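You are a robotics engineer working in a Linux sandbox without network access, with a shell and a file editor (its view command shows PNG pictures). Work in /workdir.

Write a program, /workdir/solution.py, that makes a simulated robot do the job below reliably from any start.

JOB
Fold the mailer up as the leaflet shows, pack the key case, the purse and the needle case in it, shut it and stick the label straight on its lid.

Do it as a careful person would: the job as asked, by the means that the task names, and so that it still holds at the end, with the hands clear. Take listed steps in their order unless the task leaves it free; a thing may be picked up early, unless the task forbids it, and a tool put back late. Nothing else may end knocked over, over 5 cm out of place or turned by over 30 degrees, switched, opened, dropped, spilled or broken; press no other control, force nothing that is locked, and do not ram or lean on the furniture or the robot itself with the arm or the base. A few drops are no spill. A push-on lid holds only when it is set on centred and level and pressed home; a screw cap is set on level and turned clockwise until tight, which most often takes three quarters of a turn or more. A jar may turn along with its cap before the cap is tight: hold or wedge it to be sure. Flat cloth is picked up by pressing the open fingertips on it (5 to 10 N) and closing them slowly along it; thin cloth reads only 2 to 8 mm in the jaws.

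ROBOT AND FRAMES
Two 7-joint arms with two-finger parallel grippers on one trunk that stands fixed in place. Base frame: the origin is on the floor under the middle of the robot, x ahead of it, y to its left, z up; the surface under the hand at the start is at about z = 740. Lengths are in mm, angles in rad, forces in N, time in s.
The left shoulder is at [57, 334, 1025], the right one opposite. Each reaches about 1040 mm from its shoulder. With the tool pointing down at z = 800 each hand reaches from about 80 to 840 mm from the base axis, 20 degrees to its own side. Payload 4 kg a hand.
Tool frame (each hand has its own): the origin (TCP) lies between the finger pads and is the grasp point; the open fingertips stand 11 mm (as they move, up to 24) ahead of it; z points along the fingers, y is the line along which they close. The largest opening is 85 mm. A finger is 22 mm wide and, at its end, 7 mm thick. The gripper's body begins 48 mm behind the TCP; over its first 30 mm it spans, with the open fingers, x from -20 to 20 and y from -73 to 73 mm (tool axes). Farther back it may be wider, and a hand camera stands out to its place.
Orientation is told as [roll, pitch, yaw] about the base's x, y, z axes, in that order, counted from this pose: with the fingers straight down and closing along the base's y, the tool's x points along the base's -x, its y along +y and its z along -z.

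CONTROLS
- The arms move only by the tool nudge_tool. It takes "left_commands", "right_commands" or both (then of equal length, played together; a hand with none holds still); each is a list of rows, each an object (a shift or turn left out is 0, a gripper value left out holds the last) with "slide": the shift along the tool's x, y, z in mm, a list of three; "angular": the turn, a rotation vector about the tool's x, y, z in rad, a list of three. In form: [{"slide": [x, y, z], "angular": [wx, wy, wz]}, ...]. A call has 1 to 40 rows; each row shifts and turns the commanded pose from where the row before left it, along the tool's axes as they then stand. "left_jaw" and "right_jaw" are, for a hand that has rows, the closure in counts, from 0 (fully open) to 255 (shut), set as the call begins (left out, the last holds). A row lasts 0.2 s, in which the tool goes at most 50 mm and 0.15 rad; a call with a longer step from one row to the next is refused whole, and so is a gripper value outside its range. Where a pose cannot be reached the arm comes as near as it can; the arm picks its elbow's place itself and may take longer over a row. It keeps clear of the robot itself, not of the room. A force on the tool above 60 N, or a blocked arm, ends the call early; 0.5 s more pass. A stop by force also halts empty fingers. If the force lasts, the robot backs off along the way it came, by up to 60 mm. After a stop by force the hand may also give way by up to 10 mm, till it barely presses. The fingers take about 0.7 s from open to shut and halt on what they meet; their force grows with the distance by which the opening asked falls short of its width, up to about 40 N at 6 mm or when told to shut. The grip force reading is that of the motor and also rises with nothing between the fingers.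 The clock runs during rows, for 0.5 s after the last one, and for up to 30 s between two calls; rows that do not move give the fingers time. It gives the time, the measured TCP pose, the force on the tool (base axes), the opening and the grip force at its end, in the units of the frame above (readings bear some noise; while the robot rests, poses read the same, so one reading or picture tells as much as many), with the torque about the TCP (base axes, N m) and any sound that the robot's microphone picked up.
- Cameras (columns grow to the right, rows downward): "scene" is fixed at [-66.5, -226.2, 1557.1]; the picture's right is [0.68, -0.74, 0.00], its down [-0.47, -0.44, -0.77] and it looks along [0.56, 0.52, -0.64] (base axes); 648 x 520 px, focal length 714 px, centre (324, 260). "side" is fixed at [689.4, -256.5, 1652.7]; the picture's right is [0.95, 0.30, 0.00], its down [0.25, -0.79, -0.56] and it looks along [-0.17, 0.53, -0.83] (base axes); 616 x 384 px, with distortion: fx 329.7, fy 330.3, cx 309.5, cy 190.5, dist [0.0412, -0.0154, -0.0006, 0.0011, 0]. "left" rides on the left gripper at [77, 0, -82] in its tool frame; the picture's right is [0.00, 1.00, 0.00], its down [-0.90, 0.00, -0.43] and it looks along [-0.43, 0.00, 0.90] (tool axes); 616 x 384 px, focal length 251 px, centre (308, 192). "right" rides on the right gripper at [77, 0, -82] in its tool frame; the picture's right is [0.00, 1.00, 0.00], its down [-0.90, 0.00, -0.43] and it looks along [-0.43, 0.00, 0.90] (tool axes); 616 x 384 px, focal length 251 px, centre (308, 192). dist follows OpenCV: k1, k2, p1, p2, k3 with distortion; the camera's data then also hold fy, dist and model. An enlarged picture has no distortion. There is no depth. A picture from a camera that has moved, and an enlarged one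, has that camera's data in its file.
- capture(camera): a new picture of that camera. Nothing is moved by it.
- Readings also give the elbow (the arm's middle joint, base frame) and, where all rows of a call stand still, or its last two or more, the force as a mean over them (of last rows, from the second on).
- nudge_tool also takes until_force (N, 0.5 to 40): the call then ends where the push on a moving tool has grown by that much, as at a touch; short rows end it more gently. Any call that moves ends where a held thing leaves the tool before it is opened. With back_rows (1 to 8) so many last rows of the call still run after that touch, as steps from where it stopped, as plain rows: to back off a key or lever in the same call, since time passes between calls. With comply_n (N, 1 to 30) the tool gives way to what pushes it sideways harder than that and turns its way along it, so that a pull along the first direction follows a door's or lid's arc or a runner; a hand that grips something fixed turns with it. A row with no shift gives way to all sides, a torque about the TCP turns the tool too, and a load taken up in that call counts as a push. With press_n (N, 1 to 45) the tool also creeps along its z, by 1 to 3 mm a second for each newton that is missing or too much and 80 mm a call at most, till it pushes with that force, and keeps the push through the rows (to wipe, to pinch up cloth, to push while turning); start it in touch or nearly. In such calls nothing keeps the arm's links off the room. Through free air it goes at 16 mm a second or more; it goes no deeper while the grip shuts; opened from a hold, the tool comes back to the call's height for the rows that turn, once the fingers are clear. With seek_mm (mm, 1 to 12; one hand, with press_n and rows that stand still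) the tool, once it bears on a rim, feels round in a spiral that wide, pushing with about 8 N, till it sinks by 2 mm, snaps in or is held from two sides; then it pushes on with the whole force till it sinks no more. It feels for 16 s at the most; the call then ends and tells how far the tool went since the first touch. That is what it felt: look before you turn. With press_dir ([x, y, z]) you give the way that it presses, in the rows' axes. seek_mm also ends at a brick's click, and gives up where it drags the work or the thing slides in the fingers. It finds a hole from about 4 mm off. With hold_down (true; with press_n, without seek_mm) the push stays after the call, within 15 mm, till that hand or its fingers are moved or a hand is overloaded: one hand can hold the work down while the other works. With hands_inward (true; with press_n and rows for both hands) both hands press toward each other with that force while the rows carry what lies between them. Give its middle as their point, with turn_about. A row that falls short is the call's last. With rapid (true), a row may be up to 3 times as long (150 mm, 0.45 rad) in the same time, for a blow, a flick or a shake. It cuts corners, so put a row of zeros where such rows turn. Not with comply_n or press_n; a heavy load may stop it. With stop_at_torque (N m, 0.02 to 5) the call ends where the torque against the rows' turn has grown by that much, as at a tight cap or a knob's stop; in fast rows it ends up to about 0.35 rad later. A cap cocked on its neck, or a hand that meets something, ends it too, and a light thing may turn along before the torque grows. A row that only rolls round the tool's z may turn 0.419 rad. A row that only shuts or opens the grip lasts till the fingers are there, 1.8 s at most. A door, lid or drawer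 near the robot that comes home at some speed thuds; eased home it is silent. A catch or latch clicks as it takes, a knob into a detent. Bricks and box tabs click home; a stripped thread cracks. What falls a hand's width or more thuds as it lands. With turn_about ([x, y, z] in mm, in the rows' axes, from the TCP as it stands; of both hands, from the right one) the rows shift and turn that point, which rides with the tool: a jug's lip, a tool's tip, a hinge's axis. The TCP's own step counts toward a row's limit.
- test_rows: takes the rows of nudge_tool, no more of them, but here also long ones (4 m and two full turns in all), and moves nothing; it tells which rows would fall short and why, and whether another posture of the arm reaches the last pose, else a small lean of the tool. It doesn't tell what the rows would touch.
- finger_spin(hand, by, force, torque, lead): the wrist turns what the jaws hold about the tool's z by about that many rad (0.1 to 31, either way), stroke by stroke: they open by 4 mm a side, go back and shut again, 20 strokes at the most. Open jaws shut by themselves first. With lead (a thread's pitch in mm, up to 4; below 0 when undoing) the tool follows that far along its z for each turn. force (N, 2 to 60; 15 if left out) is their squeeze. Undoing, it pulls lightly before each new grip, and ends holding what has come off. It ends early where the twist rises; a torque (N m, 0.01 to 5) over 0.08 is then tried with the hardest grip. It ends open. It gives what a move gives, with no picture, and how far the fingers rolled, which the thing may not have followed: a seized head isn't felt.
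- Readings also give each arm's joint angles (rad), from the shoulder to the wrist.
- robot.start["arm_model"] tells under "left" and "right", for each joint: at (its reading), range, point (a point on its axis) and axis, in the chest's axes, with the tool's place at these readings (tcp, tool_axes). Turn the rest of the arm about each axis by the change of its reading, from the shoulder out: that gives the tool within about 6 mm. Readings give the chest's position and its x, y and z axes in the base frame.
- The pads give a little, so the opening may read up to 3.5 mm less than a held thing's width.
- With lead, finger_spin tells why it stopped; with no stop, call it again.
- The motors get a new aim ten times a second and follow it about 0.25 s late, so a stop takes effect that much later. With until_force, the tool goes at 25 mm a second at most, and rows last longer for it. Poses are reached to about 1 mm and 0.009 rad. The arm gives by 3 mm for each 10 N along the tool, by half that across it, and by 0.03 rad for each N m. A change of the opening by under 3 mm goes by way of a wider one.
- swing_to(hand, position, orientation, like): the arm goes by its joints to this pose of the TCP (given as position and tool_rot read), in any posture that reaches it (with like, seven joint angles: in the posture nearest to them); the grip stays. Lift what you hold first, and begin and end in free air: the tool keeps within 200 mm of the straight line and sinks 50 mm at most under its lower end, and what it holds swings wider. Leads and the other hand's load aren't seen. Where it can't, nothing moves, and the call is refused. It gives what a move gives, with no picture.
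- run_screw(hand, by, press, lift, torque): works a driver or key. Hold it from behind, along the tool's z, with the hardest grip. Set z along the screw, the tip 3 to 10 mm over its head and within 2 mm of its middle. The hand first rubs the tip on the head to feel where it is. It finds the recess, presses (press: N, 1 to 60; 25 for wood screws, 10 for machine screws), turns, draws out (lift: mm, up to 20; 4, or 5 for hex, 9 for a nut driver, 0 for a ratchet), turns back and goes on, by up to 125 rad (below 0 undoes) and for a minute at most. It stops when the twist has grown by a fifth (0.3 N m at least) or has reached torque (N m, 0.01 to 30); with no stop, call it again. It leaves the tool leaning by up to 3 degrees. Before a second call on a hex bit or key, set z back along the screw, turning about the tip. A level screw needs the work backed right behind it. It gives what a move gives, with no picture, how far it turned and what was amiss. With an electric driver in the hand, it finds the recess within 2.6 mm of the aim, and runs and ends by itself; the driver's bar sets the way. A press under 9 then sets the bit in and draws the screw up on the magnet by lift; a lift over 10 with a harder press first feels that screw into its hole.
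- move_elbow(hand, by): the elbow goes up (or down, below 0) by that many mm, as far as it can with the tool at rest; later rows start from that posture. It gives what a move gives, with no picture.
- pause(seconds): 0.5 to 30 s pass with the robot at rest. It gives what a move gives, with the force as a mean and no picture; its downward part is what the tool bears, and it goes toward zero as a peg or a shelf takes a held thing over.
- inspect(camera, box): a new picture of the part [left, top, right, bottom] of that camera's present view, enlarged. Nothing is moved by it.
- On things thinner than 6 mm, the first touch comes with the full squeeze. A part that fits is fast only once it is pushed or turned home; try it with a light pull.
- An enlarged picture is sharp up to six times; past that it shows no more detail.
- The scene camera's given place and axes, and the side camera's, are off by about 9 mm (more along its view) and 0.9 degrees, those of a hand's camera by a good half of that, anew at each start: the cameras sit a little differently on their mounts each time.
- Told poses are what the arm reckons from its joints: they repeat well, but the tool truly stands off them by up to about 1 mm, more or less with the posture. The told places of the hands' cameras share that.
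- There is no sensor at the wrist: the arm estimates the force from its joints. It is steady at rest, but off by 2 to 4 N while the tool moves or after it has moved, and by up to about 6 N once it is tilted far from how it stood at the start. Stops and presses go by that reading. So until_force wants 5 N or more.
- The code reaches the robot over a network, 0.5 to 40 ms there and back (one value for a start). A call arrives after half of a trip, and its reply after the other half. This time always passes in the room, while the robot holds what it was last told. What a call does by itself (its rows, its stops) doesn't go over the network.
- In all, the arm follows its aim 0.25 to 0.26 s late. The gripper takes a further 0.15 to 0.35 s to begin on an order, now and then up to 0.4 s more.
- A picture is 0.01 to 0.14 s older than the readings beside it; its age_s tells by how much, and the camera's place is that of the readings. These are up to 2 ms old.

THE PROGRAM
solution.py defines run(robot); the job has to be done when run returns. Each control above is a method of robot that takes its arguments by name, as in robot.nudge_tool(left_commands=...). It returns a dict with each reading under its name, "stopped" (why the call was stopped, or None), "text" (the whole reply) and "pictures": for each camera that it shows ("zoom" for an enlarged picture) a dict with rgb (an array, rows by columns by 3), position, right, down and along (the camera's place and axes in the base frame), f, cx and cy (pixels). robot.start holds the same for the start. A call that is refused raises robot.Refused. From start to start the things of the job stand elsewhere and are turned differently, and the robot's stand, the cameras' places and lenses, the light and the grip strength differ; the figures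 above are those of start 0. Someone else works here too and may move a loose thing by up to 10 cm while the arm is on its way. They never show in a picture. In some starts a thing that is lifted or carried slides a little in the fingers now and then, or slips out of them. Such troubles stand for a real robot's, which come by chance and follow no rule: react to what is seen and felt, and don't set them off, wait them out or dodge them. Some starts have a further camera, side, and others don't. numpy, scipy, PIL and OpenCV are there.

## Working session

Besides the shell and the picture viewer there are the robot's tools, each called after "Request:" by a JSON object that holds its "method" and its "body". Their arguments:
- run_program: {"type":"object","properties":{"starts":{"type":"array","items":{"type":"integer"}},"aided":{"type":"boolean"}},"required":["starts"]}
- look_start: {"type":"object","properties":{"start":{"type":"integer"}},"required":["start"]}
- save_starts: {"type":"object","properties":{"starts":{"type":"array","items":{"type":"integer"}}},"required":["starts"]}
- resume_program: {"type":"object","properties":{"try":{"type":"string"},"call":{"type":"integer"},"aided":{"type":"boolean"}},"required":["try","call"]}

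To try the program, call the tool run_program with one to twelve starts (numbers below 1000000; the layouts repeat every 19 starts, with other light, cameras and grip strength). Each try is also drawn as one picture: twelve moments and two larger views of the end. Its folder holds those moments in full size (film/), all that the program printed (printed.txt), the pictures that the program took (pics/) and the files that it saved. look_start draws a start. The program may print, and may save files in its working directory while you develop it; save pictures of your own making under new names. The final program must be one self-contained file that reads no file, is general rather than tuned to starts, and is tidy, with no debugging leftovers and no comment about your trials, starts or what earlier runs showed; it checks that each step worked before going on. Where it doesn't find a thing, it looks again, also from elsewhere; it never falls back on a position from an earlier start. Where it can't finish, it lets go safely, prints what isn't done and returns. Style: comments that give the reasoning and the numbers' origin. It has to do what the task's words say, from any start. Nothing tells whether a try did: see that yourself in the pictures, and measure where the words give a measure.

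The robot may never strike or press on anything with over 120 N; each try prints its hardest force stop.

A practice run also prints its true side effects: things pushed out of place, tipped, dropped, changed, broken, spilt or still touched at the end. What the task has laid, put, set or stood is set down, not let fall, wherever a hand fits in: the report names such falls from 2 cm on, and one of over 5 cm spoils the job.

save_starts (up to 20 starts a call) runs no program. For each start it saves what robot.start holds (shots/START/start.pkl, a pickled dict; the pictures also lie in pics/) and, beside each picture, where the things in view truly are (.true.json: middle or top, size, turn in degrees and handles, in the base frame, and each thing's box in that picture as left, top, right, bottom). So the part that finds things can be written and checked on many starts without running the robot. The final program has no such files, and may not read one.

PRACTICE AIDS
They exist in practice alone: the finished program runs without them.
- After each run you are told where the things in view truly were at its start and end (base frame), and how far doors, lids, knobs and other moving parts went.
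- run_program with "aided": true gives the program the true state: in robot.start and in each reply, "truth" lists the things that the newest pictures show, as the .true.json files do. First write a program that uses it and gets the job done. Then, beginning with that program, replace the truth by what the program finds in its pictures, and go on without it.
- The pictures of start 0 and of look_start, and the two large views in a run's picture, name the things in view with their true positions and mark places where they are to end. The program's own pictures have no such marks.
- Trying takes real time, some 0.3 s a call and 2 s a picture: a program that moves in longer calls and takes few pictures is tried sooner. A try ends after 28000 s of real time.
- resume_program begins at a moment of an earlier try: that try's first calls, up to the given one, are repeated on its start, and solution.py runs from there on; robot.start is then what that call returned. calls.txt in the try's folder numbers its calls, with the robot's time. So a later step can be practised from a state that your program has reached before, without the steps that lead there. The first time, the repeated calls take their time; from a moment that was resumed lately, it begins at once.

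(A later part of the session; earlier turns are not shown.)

```bash
cd /workdir && cat src/e_plan.py; sed -n 1,300p src/f_job.py
```

```text
# ---------------------------------------------------------------------------- planning

def filling(*outlines):
    """Points 8 mm apart that fill the outlines."""
    cells = stamp(outlines, 0, 480, 8)
    v, u = (np.array(np.nonzero(cells)) - len(cells) // 2) * 8.0
    return np.c_[u, v, 0 * u]


# What the hands sweep round the mailer while they fold it, worked out from the poses below and the
# gripper's shape: LOW is under 30 mm (the items' height), MID under 85 (the feeder's), HIGH under 130.
FLAT = filling(*BLANK, rectangle(-215, 215, -90, 90))      # with the fingers that steer it
LOW = filling(*BLANK, rectangle(-255, 255, -120, 118), rectangle(0, 328, -24, 24), rectangle(-22, 22, 0, 352))
MID = filling(rectangle(-320, 298, -200, 120), [(130, 120), (275, 120), (235, 192), (130, 192)],
              rectangle(0, 382, -24, 24), rectangle(-70, 82, 0, 358))
HIGH = filling(rectangle(-360, 402, -60, 100), rectangle(0, 322, -210, 212), rectangle(-22, 22, 0, 422))
# The same for the left wall, and for the folded box with a finger on its right wall.
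LEFT_WALL = filling(rectangle(-328, 0, -24, 24), rectangle(-255, 0, -70, 70), rectangle(-170, 105, -130, 110))
BOX = filling(rectangle(-105, 115, -68, 68))


CAGE_TIPS = np.array([[in_corner(cage[hand], 0, 2, 0)[:3] for hand in HANDS] for cage in CAGES])
# The left hand's poses that come nearest to its reach: at the front wall, the flap and the back wall.
FAR_AND_NEAR = [(-25, -143, 0, 0, 0, 90), (0, 337, 53, 0, -5, 90), (30, 176, 40, 0, 26, 90)]


def distances(cells):
    """For each cell of the map, the mm to the nearest of the given ones; below 0 inside them."""
    cells = np.uint8(cells)
    return CELL * (cv2.distanceTransform(1 - cells, cv2.DIST_L2, 5) - cv2.distanceTransform(cells, cv2.DIST_L2, 5))


def gap(field, place, points):
    """The least value of a map under points given in a place's frame."""
    cells = np.int32((place.point(points)[:, :2] - GRID[0, 0]) / CELL + 0.5)
    return field[np.clip(cells[:, 1], 0, len(field) - 1), np.clip(cells[:, 0], 0, field.shape[1] - 1)].min()


def crowding(field, place, points, margin=15):
    """A cost that is 0 with the margin kept, and 1 with 8 mm of it lost."""
    return excess(margin, gap(field, place, points), 8)


def item_fields(items):
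    return {name: distances(covered(item, [item_outline(name)])) for name, item in items.items()}


class Room:
    """Chooses places and paths on the table that keep clear of what has to stay where it is."""

    def __init__(self, blocked, edge, label):
        self.edge, self.blocked = edge, blocked
        self.feeder = distances(covered(label, [FEEDER, LABEL]))
        self.others = distances(blocked)
        self.solid = np.minimum(self.feeder, self.others)

    def places(self, items):
        """Where to fold the mailer, where to pack it and where to shut it.

        The ranges are those in which the arms reach every pose. The heights of the other things
        are not known, so the higher a hand passes over one, the less that counts.
        """
        fields = item_fields(items).values()
        nearest = np.clip(self.edge + 55, 435, 470)      # the bottom has to lie on the table

        def cost(place):
            x, y, _ = place.centre
            return (((x - 455) / 18) ** 2 + ((y - 275) / 45) ** 2 + ((place.yaw + 92) / 8) ** 2
                    + strain('left', *map(place.out, FAR_AND_NEAR))
                    + 2 * crowding(self.solid, place, LOW) + crowding(self.feeder, place, MID, 8)
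                    + 0.1 * crowding(self.others, place, MID, 8) + 0.04 * crowding(self.others, place, HIGH, 8)
                    + 0.7 * sum(gap(field, place, LOW) < 20 for field in fields))
        folding = min((Place(x, y, yaw) for x in np.arange(nearest, max(466, nearest + 1), 6)
                       for y in range(225, 351, 6) for yaw in range(-106, -89, 4)), key=cost)
        wing = wing_pose('right', 84, -6, 96)
        packing = min((Place(x, y, yaw) for x in range(480, 521, 5) for y in range(200, 291, 5) for yaw in (-102, -98, -94, -90)),
                      key=lambda place: (np.sum((place.centre[:2] - (510, 235)) ** 2) / 30 ** 2 + ((place.yaw + 93) / 8) ** 2
                                         + strain('right', place.out(wing)) + crowding(self.solid, place, LEFT_WALL)
                                         + crowding(self.others, place, HIGH[HIGH[:, 0] < 0])))
        # To lower the lid the hands lean toward the robot, which the elbows allow only 600 mm out.
        shutting = min((Place(600, y, packing.yaw) for y in range(200, 321, 5)),
                       key=lambda place: ((place.centre[1] - 235) / 40) ** 2 + crowding(self.solid, place, BOX, 25))
        return folding, packing, shutting

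    def cage_costs(self, place):
        """For each cage, how badly it suits there: the fingers have to be on the table and within reach,
        and the hands more beside than behind each other, or the arms would meet."""
        tips = place.point(CAGE_TIPS)
        between = tips[:, 0] - tips[:, 1]
        stretches = np.linalg.norm(tips + vec(0, 0, WRIST + 50) - [SHOULDER[hand] for hand in HANDS], axis=-1)
        return ((stretch_cost(stretches) + excess(self.edge + 15, tips[..., 0], 8)).sum(1)
                + excess(0.6, between[:, 1] / np.linalg.norm(between, axis=1), 0.05))

    def drag_path(self, start, goal, items):
        """Places for the blank from start to goal: straight or bowed, turning early or late."""
        fields = item_fields(items).values()
        angle = wrap(goal.yaw - start.yaw)
        count = 2 + int(max(abs(angle) / 5, np.linalg.norm(goal.centre - start.centre) / 20))
        parts = np.linspace(0, 1, count + 1)[1:]

        def path(bow, lead):
            return [Place(*(start.centre + part * (goal.centre - start.centre))[:2] + np.sin(np.pi * part) * bow,
                          start.yaw + angle * (part + lead * part * (1 - part))) for part in parts]

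        def cost(shape):
            places = path(*shape)
            return (np.sum(shape[0] ** 2) / 60 ** 2 + shape[1] ** 2 / 2
                    + max(crowding(self.solid, place, FLAT[::3], 20) for place in places)
                    + max(self.cage_costs(place).min() for place in places)
                    + excess(max(self.edge + 55, 340), min(place.centre[0] for place in places), 8)
                    + 0.7 * sum(min(gap(field, place, FLAT[::3]) for place in places) < 20 for field in fields))
        steps = range(-80, 81, 20)
        return path(*min(((vec(x, y), lead) for x in steps for y in steps for lead in (-0.8, 0, 0.8)), key=cost))

    def swept(self, sweeps):
        """The map of distances from sweeps, (place, points) each."""
        swept = np.zeros(self.blocked.shape, bool)
        for place, points in sweeps:
            cells = np.int32((place.point(points)[:, :2] - GRID[0, 0]) / CELL + 0.5)
            swept[tuple(np.clip(cells[:, ::-1], 0, np.array(swept.shape) - 1).T)] = True
        return distances(swept)

    def spot_for(self, name, items, swept):
        """A near place for an item that is clear of the sweeps and from which it is easy to take."""
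        body = filling(item_outline(name))
        others = np.min([field for other, field in item_fields(items).items() if other != name], 0)
        # Beside it the open fingers need 25 mm, and the hand above them 70 from anything tall.
        return min((Place(x, y, 90) for x in np.arange(max(self.edge + 60, 380), 720, 15) for y in range(500, 780, 15)),
                   key=lambda spot: (np.sum((spot.centre - items[name].centre) ** 2) / 150 ** 2
                                     + crowding(swept, spot, body, 35) + crowding(others, spot, body, 40)
                                     + crowding(self.solid, spot, body, 70)
                                     + strain('left', *(raised(astride(spot.centre, 90, lean), 60) for lean in (0, 25)))))

    def label_heading(self, label, mailer):
        """The angle to the label's side from which the right hand has the most room to take it."""
        box = distances(covered(mailer, [rectangle(-100, 100, -65, 65)]))
        fingers, arm = filling(rectangle(-25, 25, -150, 0)), filling(rectangle(-45, 45, -280, -150))

        def cost(askew):
            hand = Place(*label.point((-32, -33, 0))[:2], label.yaw + askew)
            # It comes most easily 15 degrees from the right, and at the lid its wrist must stay within reach.
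            wrist = np.hypot(*(Place(*mailer.point((-12, -33, 0))[:2], mailer.yaw + askew).point((0, -290, 0))[:2]
                                 - SHOULDER['right'][:2]))
            return (((hand.yaw + 75) / 40) ** 2 + ((askew + mailer.yaw + 75) / 25) ** 2 + max(0, wrist - 675)
                    + crowding(np.minimum(box, self.others), hand, fingers) + 0.1 * crowding(self.others, hand, arm))
        return min(range(-20, 41, 5), key=cost)


# ---------------------------------------------------------------------------- the job

HOLD_IN = {'left': (-42, -5, 3, -15, 0, 180), 'right': (42, -5, 3, 15, 0, 0)}
CAMERA_FRONT = {'left': 258.0, 'right': 270.0}
FLAP_VIEW = (-130, -50, 240, -15, -15, 90)
SURVEY = [{'left': (400, 600, 1110, 0, 0, 180), 'right': (400, 30, 1110, 0, 0, 180)},
          {'left': (560, 520, 1110, -25, 0, 0), 'right': (560, -20, 1110, -25, 0, 0)}]
SURVEY_MORE = [{'left': (540, 560, 1090, 0, 0, 90), 'right': (480, -60, 1090, 0, 0, 90)},
               {'left': (450, 660, 1090, 0, 0, 0), 'right': (480, -100, 1090, 0, 0, -80)}]


class Job:
    def __init__(self, robot):
        self.arms = Arms(robot)
        self.cameras = {hand: Camera() for hand in HANDS}
        self.mailer = self.label = self.room = self.packing = self.shutting = None
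        self.items = {}
        self.holder = None      # the hand that pins the mailer down, its opening and its force
        self.carried = None     # the item in the left hand

    # ------------------------------------------------------------ moving and looking

    def go(self, hand, path, opening=None, **options):
        self.both({hand: path}, jaws=None if opening is None else {hand: opening}, **options)

    def both(self, paths, **options):
        arms, hand = self.arms, self.holder and self.holder[0]
        was = hand and arms.pose(hand)
        stopped = arms.move({hand: [self.mailer.out(p) for p in path] for hand, path in paths.items()}, **options)
        ahead = arms.ahead
        if stopped and f'({hand} hand)' in stopped:
            # An overload ends the holding hand's push: it takes hold again and the other one goes on.
            self.pin(*self.holder)
            stopped = arms.move(ahead, **options)
        elif stopped and 'short by' in stopped:
            for free in set(HANDS) - {hand}:
                arms.lift_elbow(free)
            stopped = arms.move(ahead, **options)
        if stopped:
            raise Failed('a move was stopped: ' + stopped[:90])
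        if hand:      # if the holding hand gives way, the mailer goes with it
            self.mailer.centre[:2] += (arms.pose(hand) - was)[:2]

    def where(self, hand):
        return self.mailer.into(self.arms.pose(hand))

    def view(self, hand):
        self.arms.lift_elbow(hand)
        self.arms.wait(0.5)      # a picture is older than the camera's told place, so the arm has to rest
        picture = self.arms.note(self.arms.robot.capture(camera=hand))['pictures'][hand]
        return View(picture, self.cameras[hand], self.arms.width(hand))

    def look(self, hand, place=2.0, **creases):
        fit_mailer(self.mailer, [self.view(hand)], {'place': place, **creases}, reaches=(14, 10) * (place > 5) + (8, 5, 3, 2))

    def measure(self, hand, name, low, high, place=0.5, **creases):
        return fit_crease(self.mailer, [self.view(hand)], name, low, high, {'place': place, **creases})

    def pin(self, hand, opening, newtons):
        self.arms.aim[hand] = self.arms.pose(hand)
        self.arms.press(hand, newtons, hold_down=True, jaws={hand: opening})
        self.holder = hand, opening, newtons

    def hold(self, hand, pose, opening=0, newtons=32, over=130):
        self.go(hand, [raised(vec(*pose), over), raised(vec(*pose), 5)], opening)
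        self.pin(hand, opening, newtons)

    def let_go(self):
        """The holding hand leans away from the other one, so it leaves along its own axis."""
        hand, self.holder = self.holder[0], None
        self.arms.aim[hand] = self.arms.pose(hand)
        clear = raised(self.where(hand), 25)
        self.go(hand, [clear], speed=60, wait=1)
        self.go(hand, [raised(backed(clear, 50), max(0, 135 - backed(clear, 50)[2]))])

    def park(self, hand, spin=None):
        """Takes a hand out to its own side, where it is free to turn."""
        here = self.mailer.into(self.arms.aim[hand])
        place = vec(SIDE[hand] * 240, -10, 170, SIDE[hand] * 10, 0, here[5])
        turned = np.r_[place[:5], here[5] if spin is None else spin]
        self.go(hand, [raised(here, max(0, 130 - here[2])), place], speed=240)
        if self.arms.flipped(hand):
            # A swing strays by up to 200 mm, so it is made above the upright lid.
            self.go(hand, [raised(place, 150)], speed=240)
            self.unflip(hand, raised(turned, 150))
        self.go(hand, [turned], speed=240)
        self.arms.lift_elbow(hand)

    def unflip(self, hand, pose):
        # The search for a way may fail; with the hand turned otherwise it is a different search.
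        for spin in (pose[5], 90, 180, 30, 240):
            if self.arms.swing(hand, self.mailer.out(np.r_[pose[:5], spin])):
                return

    # ------------------------------------------------------------ finding things and making room

    def survey(self):
        """Finds everything from above, and from the blank's outline how the cameras sit on the hands."""
        views = []
        for attempt in attempts('not everything was found on the table'):
            if attempt != 1:
                views = []
            for poses in SURVEY_MORE if attempt == 1 else SURVEY:
                self.arms.go({hand: [vec(*pose)] for hand, pose in poses.items()}, speed=240, jaws=dict(left=0, right=0))
                views += [self.view(hand) for hand in HANDS]
            self.mailer = find_blank(views)
            if self.mailer is None:
                continue
            fit_mailer(self.mailer, views, {'place': 20}, list(self.cameras.values()))
            self.items = {name: find_item(name, views) for name in ITEMS}
            self.label = find_label(views)
            if self.label and all(self.items.values()):
                break
        self.room = Room(*obstacles(views, self.mailer, self.items, self.label), self.label)

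    def make_room(self):
        """Drags the blank to where both arms reach all of it, and first moves items that lie in the way."""
        m = self.mailer
        goal, self.packing, self.shutting = self.room.places(self.items)
        for attempt in attempts('the blank could not be brought to a clear place', 12):
            self.find_blank_again()
            off = np.linalg.norm(m.centre - goal.centre), abs(wrap(m.yaw - goal.yaw))
            arrived = off[0] < 5 + attempt / 2 and off[1] < 2.5 + attempt / 6
            path = [] if arrived else self.room.drag_path(m, goal, self.items)
            swept = self.room.swept([(place, FLAT) for place in [m] * (not arrived) + path]
                                    + [(goal, LOW), (self.packing, LEFT_WALL)])
            in_the_way = [name for name, item in self.items.items() if gap(swept, item, filling(item_outline(name))) < 10]
            if in_the_way:
                self.move_item(in_the_way[0], swept)
            elif arrived:
                return
            else:
                self.drag(path)

    def find_blank_again(self):
        m = self.mailer
        for lean, back in ((-25, 0), (0, 60)):
            self.arms.go({'left': [vec(min(m.centre[0] + 90 + back, 620), m.centre[1], TABLE + 270, lean, 0, 0)],
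                          'right': [vec(450, -60, TABLE + 270, 0, 0, 0)]}, speed=240, jaws={'left': 0})
            found = find_blank([self.view('left')])
            if found:
                m.centre, m.yaw = found.centre, found.yaw
                return
        raise Failed('the blank was lost from sight')

    def drag(self, path):
        """Steers the blank with a fingertip in each of two inside corners, as far as one pair of them serves."""
        m, arms = self.mailer, self.arms
        costs = np.array([self.room.cage_costs(place) for place in [m] + path])
        served = np.cumprod(costs <= costs.min(1, keepdims=True) + 1, axis=0).sum(0)
        cage, path = CAGES[served.argmax()], path[:max(1, served.max() - 1)]
        spin = -90 * round((m.yaw + path[-1].yaw) / 180)      # the cameras point about forward

        def on(places, play, z):
            return {hand: [place.out(in_corner(cage[hand], spin, play, z)) for place in places] for hand in HANDS}
        arms.go(on([m], 10, 100), speed=240, jaws=dict(left=0, right=0))
        arms.go(on([m], 10, 12))
        # The tips rest on the table with about 3 N; held clear of it they would ride up on the 3 mm board.
        arms.go(on([m], 10, -1.5), speed=30, loaded=True)
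        arms.go(on([m] + path, 1.2, -1.5), speed=70, loaded=True)
        arms.go(on(path[-1:], 8, 2), speed=40, loaded=True)
        arms.go(on(path[-1:], 8, 100))
        m.centre, m.yaw = path[-1].centre.copy(), path[-1].yaw

    # ------------------------------------------------------------ items

    def search(self, name):
        """Looks for an item from high above, from one place after another."""
        x, y = self.items[name].centre[:2]
        for x, y in ((np.clip(x, 450, 640), np.clip(y, 300, 640)), (480, 620), (640, 560), (520, 330)):
            here = self.arms.aim['left']
            self.arms.go({'left': [raised(here, max(0, TABLE + 130 - here[2])), vec(x, y, TABLE + 300, -25, 0, 0)]},
                         jaws={'left': 85})
            found = find_item(name, [self.view('left')], GRID[GRID[:, 0, 1] > 0])
            if found:
                self.items[name] = found
                return
        raise Failed(f'the {name} was not found')

    def pick(self, name, leans):
        """Takes an item with the hand at the first of the leans that is in reach; gives that lean, or None."""
        arms, width = self.arms, ITEMS[name][1]
        for _ in attempts(f'the {name} could not be picked up', 7):
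            was = self.items[name]
            rise = 60 if np.hypot(*(arms.aim['left'][:2] - was.centre[:2])) < 120 else 110
            lean, grip = next(((lean, grip) for lean in leans for grip in grips(was, lean)
                               if arms.reaches('left', [raised(grip, rise), grip])), (None, None))
            if lean is None:
                return None
            # The last look is from just above it, in case it has been moved meanwhile.
            arms.go({'left': [raised(grip, rise), raised(grip, 60)]}, jaws={'left': 85})
            item = find_item(name, [self.view('left')], grid_round(was.centre, 130, 1.5))
            if item is None:
                self.search(name)
                continue
            self.items[name] = item
            if np.hypot(*(item.centre - was.centre)[:2]) > 15 or abs(wrap(item.yaw - was.yaw, 180)) > 15:
                continue
            grip = astride(item.centre, grip[5] + wrap(item.yaw - grip[5], 180), lean)
            arms.go({'left': [raised(grip, 25)]}, jaws={'left': width + 20}, wait=1)
            if not arms.move({'left': [grip]}, speed=25, until_force=10):
                arms.go({'left': [grip]}, jaws={'left': width - 8}, wait=4)
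                self.carried = name
                arms.go({'left': [raised(grip, 30)]}, speed=80)
                if self.still_holding():
                    return lean
            arms.go({'left': [raised(arms.aim['left'], 40)]}, speed=80, jaws={'left': width + 20})

    def still_holding(self):
        # The pads give by up to 3.5 mm; with nothing between them the jaws go on to 8 mm under the width.
        if self.carried and abs(self.arms.width('left') - ITEMS[self.carried][1]) > 5:
            self.carried = None
        return self.carried is not None

    def set_down(self, pose):
        """Lowers the item until it bears on something, at most to `pose`, and opens."""
        arms, width = self.arms, ITEMS[self.carried][1]
        arms.move({'left': [pose]}, speed=20, until_force=6)
        arms.go({'left': [arms.pose('left')]}, jaws={'left': width + 14}, wait=3)
        self.carried = None

    def move_item(self, name, swept):
        """Lays an item down clear of the sweeps, turned as it will lie in the box."""
        arms, spot = self.arms, self.room.spot_for(name, self.items, swept)
        for _ in attempts(f'the {name} could not be moved out of the way'):
            lean = self.pick(name, (25, 0, -25))
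            if lean is None:
                raise Failed(f'the {name} is out of reach')
            here, there = arms.aim['left'], astride(spot.centre, 90, lean)
            arms.go({'left': [raised(astride(pose, pose[5], lean), 40) for pose in np.linspace(here, there, 7)]}, speed=150)
            if self.still_holding():
                break
            self.search(name)
        arms.go({'left': [raised(there, 10)]}, speed=80)
        self.set_down(raised(there, -4))
        arms.go({'left': [raised(there, 110)]})
        self.items[name] = spot

    def pack(self, name, level):
        """Lays an item in the middle of the box, on what is there; the open hand fits nowhere else."""
        m, arms = self.mailer, self.arms
        hold = leaning(0, 25)      # away from the upright lid
        for _ in attempts(f'the {name} could not be packed', 4):
            if self.pick(name, (25,)) is None:
                self.move_item(name, self.room.swept([(m, LEFT_WALL)]))
                continue
            self.go('left', [raised(self.where('left'), 20), np.r_[-230, -20, 60, hold], np.r_[-170, -10, 120, hold]])
            if self.still_holding():
                break
            self.search(name)
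        self.go('left', [np.r_[0, -6, 120, hold], np.r_[0, 2, 72, hold], np.r_[0, 6, level + 10, hold]], speed=150)
        self.set_down(m.out(np.r_[0, 6, level - 3, hold]))
        self.go('left', [np.r_[0, 2, 72, hold], np.r_[0, -6, 120, hold]], speed=150)
        self.go('left', [np.r_[0, -10, 130, hold]], 85, wait=2)
        self.look('left', back=2)
        self.go('left', [np.r_[-190, -10, 140, hold]])

    def pack_all(self):
        self.park('left')
        self.go('left', [np.r_[-60, -20, 190, leaning(0, 20)]], 85)
        self.look('left', back=3, lid=2)
        self.go('left', [np.r_[-190, -10, 140, leaning(0, 25)]])
        level = 5.0
        for name, (_, _, height) in ITEMS.items():
            self.pack(name, level)
            level += height

    # ------------------------------------------------------------ folding

    def prise(self, hand, name, edge, inward, radius, hold, height=38):
        """Lifts a flat panel by friction: the fingers' side presses on its cut edge and rises round its crease."""
        m, arms = self.mailer, self.arms
        edge, inward = vec(*edge, 0), vec(*inward, 0)

        def at(z, bite):
            back = radius - np.sqrt(radius ** 2 - z ** 2)
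            return touching(edge + (back + bite) * inward + vec(0, 0, z - 1), inward, hold, True)
        for attempt in attempts(f'the {name} panel would not lift', 4):
            self.go(hand, [raised(at(0, -7), 15), raised(at(0, -7), 4), at(0, -7)], speed=60, wait=2, loaded=True)
            idle = arms.force(hand)
            bite = 7.0 + attempt      # the arm gives about 1 mm to the newton sideways
            self.go(hand, [at(0, bite)], speed=30, wait=2, loaded=True)
            for rise in (np.arange(1, 13), np.arange(14, height + 1, 2)):
                push = (idle - arms.force(hand)) @ m.way(inward)
                bite += np.clip((13 - push) * 0.6, -1, 4)
                self.go(hand, [at(z, bite) for z in rise], speed=30, loaded=True)
            self.go(hand, [at(height, -5), raised(at(0, -12), height + 15)], speed=60)
            if self.measure(hand, name, 0, 40, place=1.5) > 6:
                return

    def front_wall(self):
        hold, u = (0, 0, 90), -25

        def push(a):
            if a > 90:
                return touching(*on_panel({'front': a}, 'front', u, -61.4 - 57), hold)
            edge, _ = on_panel({'front': a}, 'front', u, -130.3)
            return touching(vec(u, edge[1] + 3, max(2, edge[2] - 20 + a / 12)), (0, 1, 0), hold)
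```

```bash
cd /workdir && sed -n 300,680p src/f_job.py
```

```text
            return touching(vec(u, edge[1] + 3, max(2, edge[2] - 20 + a / 12)), (0, 1, 0), hold)
        self.go('left', [(u - 60, -120, 200, *hold)], 0)
        self.hold('right', (0, 28, 7, 40, 0, 90))
        self.go('left', [(u, -130, 130, *hold)])
        self.look('left', place=4)
        self.prise('left', 'front', (u, -130.5), (0, 1), 69, hold)
        for attempt in attempts('the front wall would not stay up'):
            # A crease held for 8 s springs back to 0.65 of its fold beyond 12 degrees: 146 leaves 87.
            start, top = min(self.mailer.angles['front'], 60), 146 + 4 * attempt
            self.go('left', [push(start) - vec(0, 14, 0, 0, 0, 0)])
            self.go('left', [push(a) for a in np.r_[np.arange(start, top - 3, 6), top]], speed=50, loaded=True)
            self.arms.wait(8)
            self.go('left', [push(a) for a in (120, 100, 85, 70, 60)], speed=100)
            self.go('left', [raised(self.where('left'), 100)])
            self.mailer.angles.update({'left front ear': -13, 'right front ear': -13})
            if self.measure('left', 'front', 20, 110, **{'left front ear': 6, 'right front ear': 6}) > 78:
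                break
            self.go('left', [(u, -150, 100, *hold)])
        self.let_go()

    def raise_lid(self):
        """Pulls the back wall up by the flap: a push on the lid would bend the lid's crease instead."""
        m, arms = self.mailer, self.arms

        def hooked(fold, lead):
            v = 249.6 + 62 * cosd(fold) + 1.5 * sind(fold) - lead - 42.5
            return vec(0, v, max(6, 62 * sind(fold) - 14) - 11, 0, 0, 180)

        def pull(a):
            return vec(0, 61.4 + 189 * cosd(a), 38 + 189 * sind(a), 0, -max(0, a - 90) / 2, 180)
        self.go('right', [(130, 60, 135, 25, -28, 90)])
        self.go('left', [(-40, -60, 130, 0, 0, 90), (-30, 200, 110, 0, 0, 90), (0, 290, 100, 0, -5, 90)], 0)
        self.hold('right', (0, 155, 7, 25, -28, 90), over=30)
        self.look('left', place=4)
        self.go('left', [(0, 325, 30, 0, -5, 90)])
        self.prise('left', 'flap', (0, 311.5), (0, -1), 62, (0, -5, 90))
        self.go('left', [(0, 290, 70, 0, 0, 90), (0, 275, 70, 0, 0, 180)], 85)
        arms.lift_elbow('left')
        fold = m.angles['flap']
        self.go('left', [raised(hooked(fold, -8), 30), hooked(fold, -8), hooked(fold, 4)], speed=50, loaded=True)
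        self.go('left', [hooked(f, 4) for f in np.arange(fold, 66, 5)], speed=25, loaded=True)
        self.go('left', [(0, 250, 38, 0, 0, 180)], 0, speed=45, wait=4, loaded=True)
        if arms.width('left') < 1.2:
            raise Failed('the flap was not caught')
        self.let_go()
        self.park('right', 270)
        self.hold('right', (50, -20, 7, 45, -12, 270))
        self.go('left', [pull(a) for a in (*range(0, 101, 10), 108, 116)], speed=80, loaded=True)
        arms.wait(6)
        self.go('left', [pull(a) for a in (108, 100, 90, 80, 72)], speed=120, loaded=True)
        self.go('left', [pull(72)], 85, wait=3)
        self.go('left', [raised(pull(72), 40), (30, 255, 245, 0, -12, 90)])
        self.let_go()
        m.angles.update(lid=2, flap=10)
        if self.measure('left', 'back', 0, 90, place=2, lid=3, flap=5) < 40:
            raise Failed('the back wall did not come up')

    def back_wall(self):
        self.raise_lid()
        u = 30

        def push(a):
            return touching(*on_panel({'back': a}, 'back', u, 61.4 + 55), (0, np.interp(a, (80, 135), (28, 6)), 90))
        self.park('right', 180)
        self.hold('right', (205, 10, -8, 25, 0, 180), 85)
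        for attempt in attempts('the back wall would not stay up'):
            self.go('left', [(u, 275, 230, 0, -8, 90), (u, 275, 160, 0, -3, 90), (u, 275, 40, 0, 0, 90),
                             (u, 230, 35, 0, 12, 90), (u, 200, 35, 0, 20, 90)], 0)
            self.go('left', [(u, 170, 40, 0, 26, 90), (u, 140, 45, 0, 30, 90), push(75)], speed=80)
            self.go('left', [push(a) for a in (85, 95, 105, 115, 125, 133, 140, 147, 153 + 3 * attempt)], speed=50, loaded=True)
            self.arms.wait(8)
            self.go('left', [push(a) for a in (130, 115, 100, 85, 75)] + [(u, 160, 60, 0, 5, 90)], speed=100)
            self.go('left', [(u, 180, 230, 0, 0, 90)])
            if self.measure('left', 'back', 40, 110, place=2, lid=3, flap=5) > 75:
                break
        self.let_go()
        self.go('left', [(-220, 180, 240, 0, 0, 90)])

    def ear(self, side, end):
        m, s, e, name = self.mailer, SIDE[side], END[end], f'{side} {end} ear'

        def push(fold):
            part = np.clip((fold - 30) / 70, 0, 1) if end == 'back' else 0
            hold = (s * (48 - 15 * part), -10 - 10 * part if end == 'back' else 0, CAMERA_FRONT[side])
            return above(touching(*on_panel({end: m.angles[end], name: fold}, name, s * (95 + 44), e * (61.4 + 17)), hold), 9)
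        for attempt in attempts(f'the {name} would not stay in'):
            start, top = min(m.angles[name], 50), 150 + 3 * attempt
            first = push(start) + vec(0, e * 20, 0, 0, 0, 0)
            away = first + vec(s * 45, 0, 45, 0, 0, 0)
            self.go(side, [raised(away, 100), away, first], 0)
            self.go(side, [push(fold) for fold in np.r_[np.arange(start, top, 12), top]], speed=60, loaded=True)
            self.arms.wait(7)
            self.go(side, [push(fold) for fold in (125, 105, 85, 65)] + [push(65) + vec(s * 70, 0, 50, 0, 0, 0)], speed=100)
            # The camera sees the ear face on: enough to tell in from out, but not the degrees.
            if self.measure(side, name, -14, 120, place=1, **{end: 4}) > 45:
                break
        m.angles[name] = 87.0

    def ears(self):
        for side in HANDS:
            if self.holder:
                self.let_go()
            self.park(side, CAMERA_FRONT[side])
            self.park(OTHER[side], HOLD_IN[OTHER[side]][5])
            self.hold(OTHER[side], HOLD_IN[OTHER[side]])
            for end in ('back', 'front'):
                self.ear(side, end)
        for end in END:
            self.true_wall(end)

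    def true_wall(self, end):
        """Sets a wall upright, within the 8 degrees that its crease holds by friction; else its ears bar the side walls."""
        e = END[end]

        def push(a):
            return touching(*on_panel({end: a}, end, 76, e * (61.4 + 48)), (52, 22 if e > 0 else -6, CAMERA_FRONT['right']))
        away = push(62) + vec(70, 0, 30, 0, 0, 0)
        self.go('right', [away, push(62)])
        self.go('right', [push(80), push(89)], speed=40, loaded=True, wait=1)
        self.go('right', [push(62), away], speed=150)
        self.mailer.angles[end] = 87.0

    def side_wall(self, side):
        m, s = self.mailer, SIDE[side]
        outer, top, inner = (f'{side} {name}' for name in ('outer', 'top', 'inner'))
        self.park(side, 90)
        self.go(side, [(s * 230, 0, 100, 0, 0, 90)], 0)
        self.look(side, place=3)
        for _ in attempts(f'the {side} wall would not come up'):
            self.go(side, [(s * 255, 0, 60, 0, 0, 90)], 0)
            self.prise(side, inner, (s * 242, 0), (-s, 0), 72, (0, 0, 90), 50)
            enter = hook_path(s, [(150, 1.8), (134, 2.2)])
            self.go(side, [raised(enter[0], 30), enter[0]], 70, speed=100)
            self.go(side, [enter[1]] + hook_path(s, [(130, 10), (128, 20), (126, 35)]), speed=50, loaded=True)
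            self.go(side, hook_path(s, [(112, 45), (100, 58), (100, 70), (100, 80), (100, 89)]), speed=60, loaded=True, wait=10)
            self.go(side, hook_path(s, [(100, 75), (100, 60), (105, 40), (165, 33), (200, 20)]), speed=120)
            m.angles[inner] = 25.0
            if self.measure(side, outer, 0, 80, **{inner: 10}) > 20:
                break
        self.roll(side)
        self.lock(side)
        m.angles.update({outer: 90.0, top: 93.0, inner: 87.0, f'{side} front ear': 90.0, f'{side} back ear': 90.0})

    def roll(self, side):
        """Raises the strip again and curls the inner wall over the ears, between the fingers."""
        s = SIDE[side]

        def under(radius, angle, lean=50):
            return finger_at(round_side_crease(s, radius, angle), 55, leaning(s * lean, 0), (-s, 0, 0))
        self.go(side, [under(155, min(self.mailer.angles[f'{side} outer'] - 6, 27), 45), under(110, 33)], 55)
        self.go(side, [under(105, a) for a in (45, 60, 75, 88)], speed=70, loaded=True)
        self.go(side, [roll_pose(s, curl, 55) for curl in (*range(45, 116, 10), 123, 130)], speed=40, spin_rate=25, loaded=True)
        for curl, opening in ((141, 42), (153, 30), (168, 18), (180, 12)):
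            self.go(side, [roll_pose(s, curl, opening)], opening, speed=12, spin_rate=10, loaded=True, wait=1)

    def lock(self, side):
        """The palm presses the fold down while the fingers, lightly shut on the wall, steer its tabs into their slots."""
        arms, seat = self.arms, np.r_[SIDE[side] * 94, 5, 20, leaning(0, 30)]
        arms.heard.clear()
        for _ in attempts(f'the {side} wall did not lock', 4):
            self.go(side, [seat], 12, speed=30, spin_rate=15, loaded=True)
            arms.press(side, 6)
            self.go(side, [self.where(side)], 6.5, wait=4, loaded=True)      # about 12 N on the 9.8 mm wall
            arms.press(side, 45, wait=8)
            arms.press(side, 45, wait=4, jaws={side: 19})
            if any('click' in sound for sound in arms.heard):
                break
            self.go(side, [raised(self.where(side), 30)], 14, speed=40)
        self.go(side, [raised(self.where(side), 14)], 24, speed=40)
        self.go(side, [raised(seat, 100)], speed=120)

    def slide(self):
        """The right hand takes the half-made box by its locked wall to where the left one has room to lean back."""
        m, grip = self.mailer, np.r_[95, 5, 45, leaning(0, 30)]
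        self.go('right', [raised(grip, 75), grip], 24, speed=120)
        self.go('right', [grip], 6.5, wait=3)
        m.centre, m.yaw = self.packing.centre.copy(), self.packing.yaw
        self.go('right', [grip], speed=80)
        self.go('right', [grip], 24, wait=3)
        self.go('right', [raised(grip, 75)], speed=120)

    def side_walls(self):
        self.side_wall('right')
        self.let_go()
        self.park('left', 90)
        self.slide()
        self.park('right', HOLD_IN['right'][5])
        self.go('left', [(-200, 0, 170, -10, 0, 90)], 0)
        self.look('left', place=6)
        self.hold('right', HOLD_IN['right'])
        self.side_wall('left')
        self.let_go()
        self.park('right')

    # ------------------------------------------------------------ shutting

    def wings(self):
        """Both hands turn the wings in and lower the lid by them till the side walls keep them there."""
        m, arms = self.mailer, self.arms
        back = m.angles['back']
        tilt = back + m.angles['lid'] - 90
        grip = {hand: wing_pose(hand, back, tilt, 0) for hand in HANDS}
        for hand in HANDS:
            self.park(hand, grip[hand][5])
        self.both({hand: [p + vec(SIDE[hand] * 60, 0, 10, 0, 0, 0), p] for hand, p in grip.items()},
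                  jaws=dict(left=60, right=60))
        self.both({hand: [p] for hand, p in grip.items()}, jaws=dict(left=0, right=0), wait=4)
        if min(map(arms.width, HANDS)) < 1.2:
            raise Failed('a wing was not caught')
        self.both({hand: [wing_pose(hand, back, tilt, fold) for fold in range(12, 97, 12)] for hand in HANDS}, loaded=True)
        slide = m.local(self.shutting.centre)
        self.both({hand: [wing_pose(hand, back, part * 50, 96) + np.r_[part * slide, 0, 0, 0]
                          for part in np.linspace(0.1, 1, 10)] for hand in HANDS}, loaded=True, speed=60, spin_rate=20)
        m.centre += m.way(slide)
        arms.wait(6)
        at = {hand: m.into(arms.aim[hand]) for hand in HANDS}
        self.both({hand: [p] for hand, p in at.items()}, jaws=dict(left=24, right=24), wait=3)
        self.both({hand: [backed(p, 21)] for hand, p in at.items()}, speed=100)
        self.both({hand: [backed(p, 21) + vec(SIDE[hand] * out, 0, up, 0, 0, 0) for out, up in ((110, 0), (170, 110))]
                   for hand, p in at.items()}, speed=150)
        if arms.flipped('left'):
            self.unflip('left', vec(-240, -10, 220, -10, 0, 90))
        self.park('left', 90)
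        self.park('right', 0)
        m.angles.update({'lid': 36.0, 'flap': 9.5, 'left wing': 87.0, 'right wing': 87.0})
        self.go('left', [FLAP_VIEW], 85)
        self.measure('left', 'lid', 10, 60, place=8, back=2)

    def crease_flap(self):
        """A push on a straight flap only shuts the lid, so the right hand turns it like a key."""
        m, arms = self.mailer, self.arms
        for _ in attempts('the flap would not fold'):
            back, flap = m.angles['back'], m.angles['flap']
            # Under 25 degrees of tilt the wings slip out over the side walls.
            tilt = max(m.angles['lid'] + back - 90, 30)
            grip = fork_pose(back, tilt, flap, 0)
            self.park('right', grip[5])
            self.go('right', [backed(grip, 130), backed(grip, 50)], 70)
            self.go('right', [grip], speed=80)
            self.go('right', [grip], 0, wait=4, loaded=True)
            if arms.width('right') > 1.2:
                # A loose fork lets the flap slide and skew. Beyond 92 degrees the wing is in the finger's way.
                self.go('right', [grip], 7, wait=2, loaded=True)
                self.go('right', [fork_pose(back, tilt + part * (35 - tilt), flap + part * (92 - flap), min(1, 3 * part))
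                                  for part in np.linspace(0.1, 1, 10)], speed=40, loaded=True)
                arms.wait(8)
                self.go('right', [fork_pose(back, 35, fold) for fold in (80, 68, 56)], speed=60, loaded=True)
                m.angles.update(lid_angles(back, 35, flap=56.0))
            self.go('right', [m.into(arms.aim['right'])], 26, wait=2)
            self.go('right', [backed(m.into(arms.aim['right']), 130)], speed=120)
            self.look('left', lid=6, flap=8)
            if self.measure('left', 'flap', -20, 80, lid=4) > 40:
                break
        self.park('right', 0)

    def shut(self):
        m, arms = self.mailer, self.arms
        self.crease_flap()
        self.hold('right', (99.5, 0, 65, 25, 0, 0), 70, newtons=20, over=40)
        self.look('left', back=1, lid=3)
        back = m.angles['back']
        legs = [(22, 60), (32, 60), (42, 62), (47, 70), (49, 80), (49, 90), (49, 100), (49, 108), (49, 115),
                (55, 115), (60, 114), (65, 112), (70, 108)]
        self.go('left', [(-15, -20, 240, 0, 0, 180), raised(tuck_pose(back, *legs[0]), 40)], SPAN)
        self.go('left', [tuck_pose(back, *leg) for leg in legs], speed=35, loaded=True)
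        self.go('left', [lid_pose(back, *leg) for leg in ((75, 70, 6), (82, 78, 3), (88, 80, 0))], speed=25, loaded=True)
        arms.press('left', 10, wait=20)
        self.go('left', [raised(self.where('left'), 40), (-160, 0, 170, -10, 0, 180)])
        self.let_go()
        self.park('right')
        self.go('left', [(-30, -50, 200, 0, -15, 90)], 85)
        m.angles.update(front=88.0, back=90.0, flap=88.0)
        if self.measure('left', 'lid', 30, 100, place=3) < 85:
            raise Failed('the lid did not stay shut')

    # ------------------------------------------------------------ the label

    def find_label_again(self):
        """The left hand looks down on the feeder from beside it, where it can stay while the right one peels."""
        for attempt in attempts('the label was not found', 4):
            was = self.label
            self.arms.go({'left': [vec(min(was.centre[0], 700) - 20, was.centre[1] + 110, TABLE + 210 + 40 * attempt, -12, 12, 90)]},
                         jaws={'left': 85})
            view = self.view('left')
            self.label = find_label([view], grid_round(was.centre, 220, 2.0)) or was
            if fit_label(self.label, [view]) > 0.6 and np.hypot(*(self.label.centre - was.centre)[:2]) < 30:
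                return

    def peel(self):
        """Takes the label off its feeder; gives the angle between the hand and the label's side."""
        arms = self.arms
        for _ in attempts('the label would not come off'):
            self.find_label_again()
            askew = self.room.label_heading(self.label, self.mailer)
            at = lambda roll, v=0, z=0: self.label.out(label_pose(roll, askew) + vec(0, v, z, 0, 0, 0))
            ready = raised(backed(at(PITCH), 70), 60)
            arms.go({'right': [np.r_[arms.aim['right'][:5], ready[5]]]})
            arms.go({'right': [raised(ready, 50), ready]}, jaws={'right': 28})
            was = self.label.centre.copy()
            if fit_label(self.label, [self.view('left')], loose=3) < 0.5 or np.hypot(*(self.label.centre - was)[:2]) > 8:
                continue
            arms.go({'right': [backed(at(PITCH), 35)]})
            arms.go({'right': [at(PITCH)]}, speed=40, wait=2)
            arms.go({'right': [at(PITCH)]}, jaws={'right': 0}, wait=5, loaded=True)
            # Bent up by 60 degrees, a corner peels at 5 N, well under the 15 N that shift the feeder.
            arms.go({'right': [at(roll) for roll in np.linspace(PITCH, 60, 5)]}, speed=20, spin_rate=25, loaded=True)
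            arms.go({'right': [at(60, -5, 9)]}, speed=8, loaded=True)
            arms.go({'right': [at(55, -30, 70)]}, speed=60)
            if fit_label(Place(*self.label.centre[:2], self.label.yaw, self.label.centre[2]), [self.view('left')], loose=1) < 0.5:
                return askew

    def stick(self, askew):
        m, arms = self.mailer, self.arms
        # The leaflet has the label a little right of the middle, clear of the print on the lid.
        spot = Place(*m.point((20, 0, 0))[:2], m.yaw, TABLE + 72)

        def lay(roll, slope, up=0):
            return spot.out(label_pose(roll, askew) + vec(0, 61 * (1 - cosd(slope)), 61 * sind(slope) + up, 0, 0, 0))

        def tap(u, v, up):
            return spot.out((u, v, up, 0, 0, 90))
        self.go('left', [(-120, 60, 230, 0, 0, 90)], 85)
        arms.go({'right': [lay(15, 28, 70), lay(0, 28, 15)]}, speed=150)
        self.view('left')
        arms.go({'right': [lay(*leg) for leg in ((0, 28), (0, 22), (8, 16), (16, 10), (24, 5), (30, 0))]},
                speed=15, spin_rate=15, loaded=True, wait=1)
        arms.go({'left': [tap(0, 28, 90), tap(0, 28, 4)]}, jaws={'left': 0})
        arms.press('left', 8, hold_down=True)
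        arms.go({'right': [lay(36, 0, 2)]}, jaws={'right': 6}, wait=3, loaded=True)
        arms.go({'right': [backed(lay(36, 0, 2), 25)]}, speed=25)
        arms.go({'right': [backed(lay(36, 0, 2), 120) + vec(0, -150, 60, 0, 0, 0)]})
        arms.go({'left': [tap(0, 28, 20)]})
        for u, v in ((0, 0), (-31, 31), (31, 31), (31, 0), (-31, 0), (0, -31), (-31, -31), (31, -31)):
            arms.go({'left': [tap(u, v, 12), tap(u, v, 1)]}, speed=100)
            arms.press('left', 10, wait=5)
            arms.go({'left': [tap(u, v, 12)]}, speed=100)
        self.go('left', [(-10, -50, 200, 0, -15, 90)], 85)
        view = self.view('left')
        fit_mailer(m, [view], {'place': 2})
        spot.centre[2] = TABLE + 71
        if fit_label(spot, [view], slack=1) < 0.6 or abs(wrap(spot.yaw - m.yaw)) > 5:
            raise Failed('the label does not lie straight on the lid')

    def label_lid(self):
        self.stick(self.peel())

    # ------------------------------------------------------------ the whole

    def steps(self):
        return [('find the things', self.survey), ('make room', self.make_room),
                ('fold the front wall', self.front_wall), ('fold the back wall', self.back_wall),
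                ('fold the ears', self.ears), ('fold and lock the side walls', self.side_walls),
                ('pack the three things', self.pack_all), ('turn the wings in', self.wings),
                ('shut the lid', self.shut), ('stick the label on', self.label_lid)]

    def withdraw(self):
        """Sets down what is carried, opens both hands and lifts them clear."""
        arms = self.arms
        if self.carried:
            self.set_down(np.r_[arms.aim['left'][:2], TABLE, arms.aim['left'][3:]])
        for hand in HANDS:
            here = arms.aim[hand] = arms.pose(hand)
            arms.move({hand: [here]}, jaws={hand: max(arms.width(hand), 24)}, wait=3)
            arms.move({hand: [backed(here, 40), raised(backed(here, 40), max(0, TABLE + 200 - here[2]))]}, speed=80)


def run(robot):
    job = Job(robot)
    steps = job.steps()
    for number, (_, step) in enumerate(steps):
        try:
            step()
        except (Failed, robot.Refused) as reason:
            print(f'Stopped: {reason}. Not done: ' + '; '.join(name for name, _ in steps[number:]) + '.')
            job.withdraw()
            return
    print('The mailer is folded, packed, shut and labelled.')
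```

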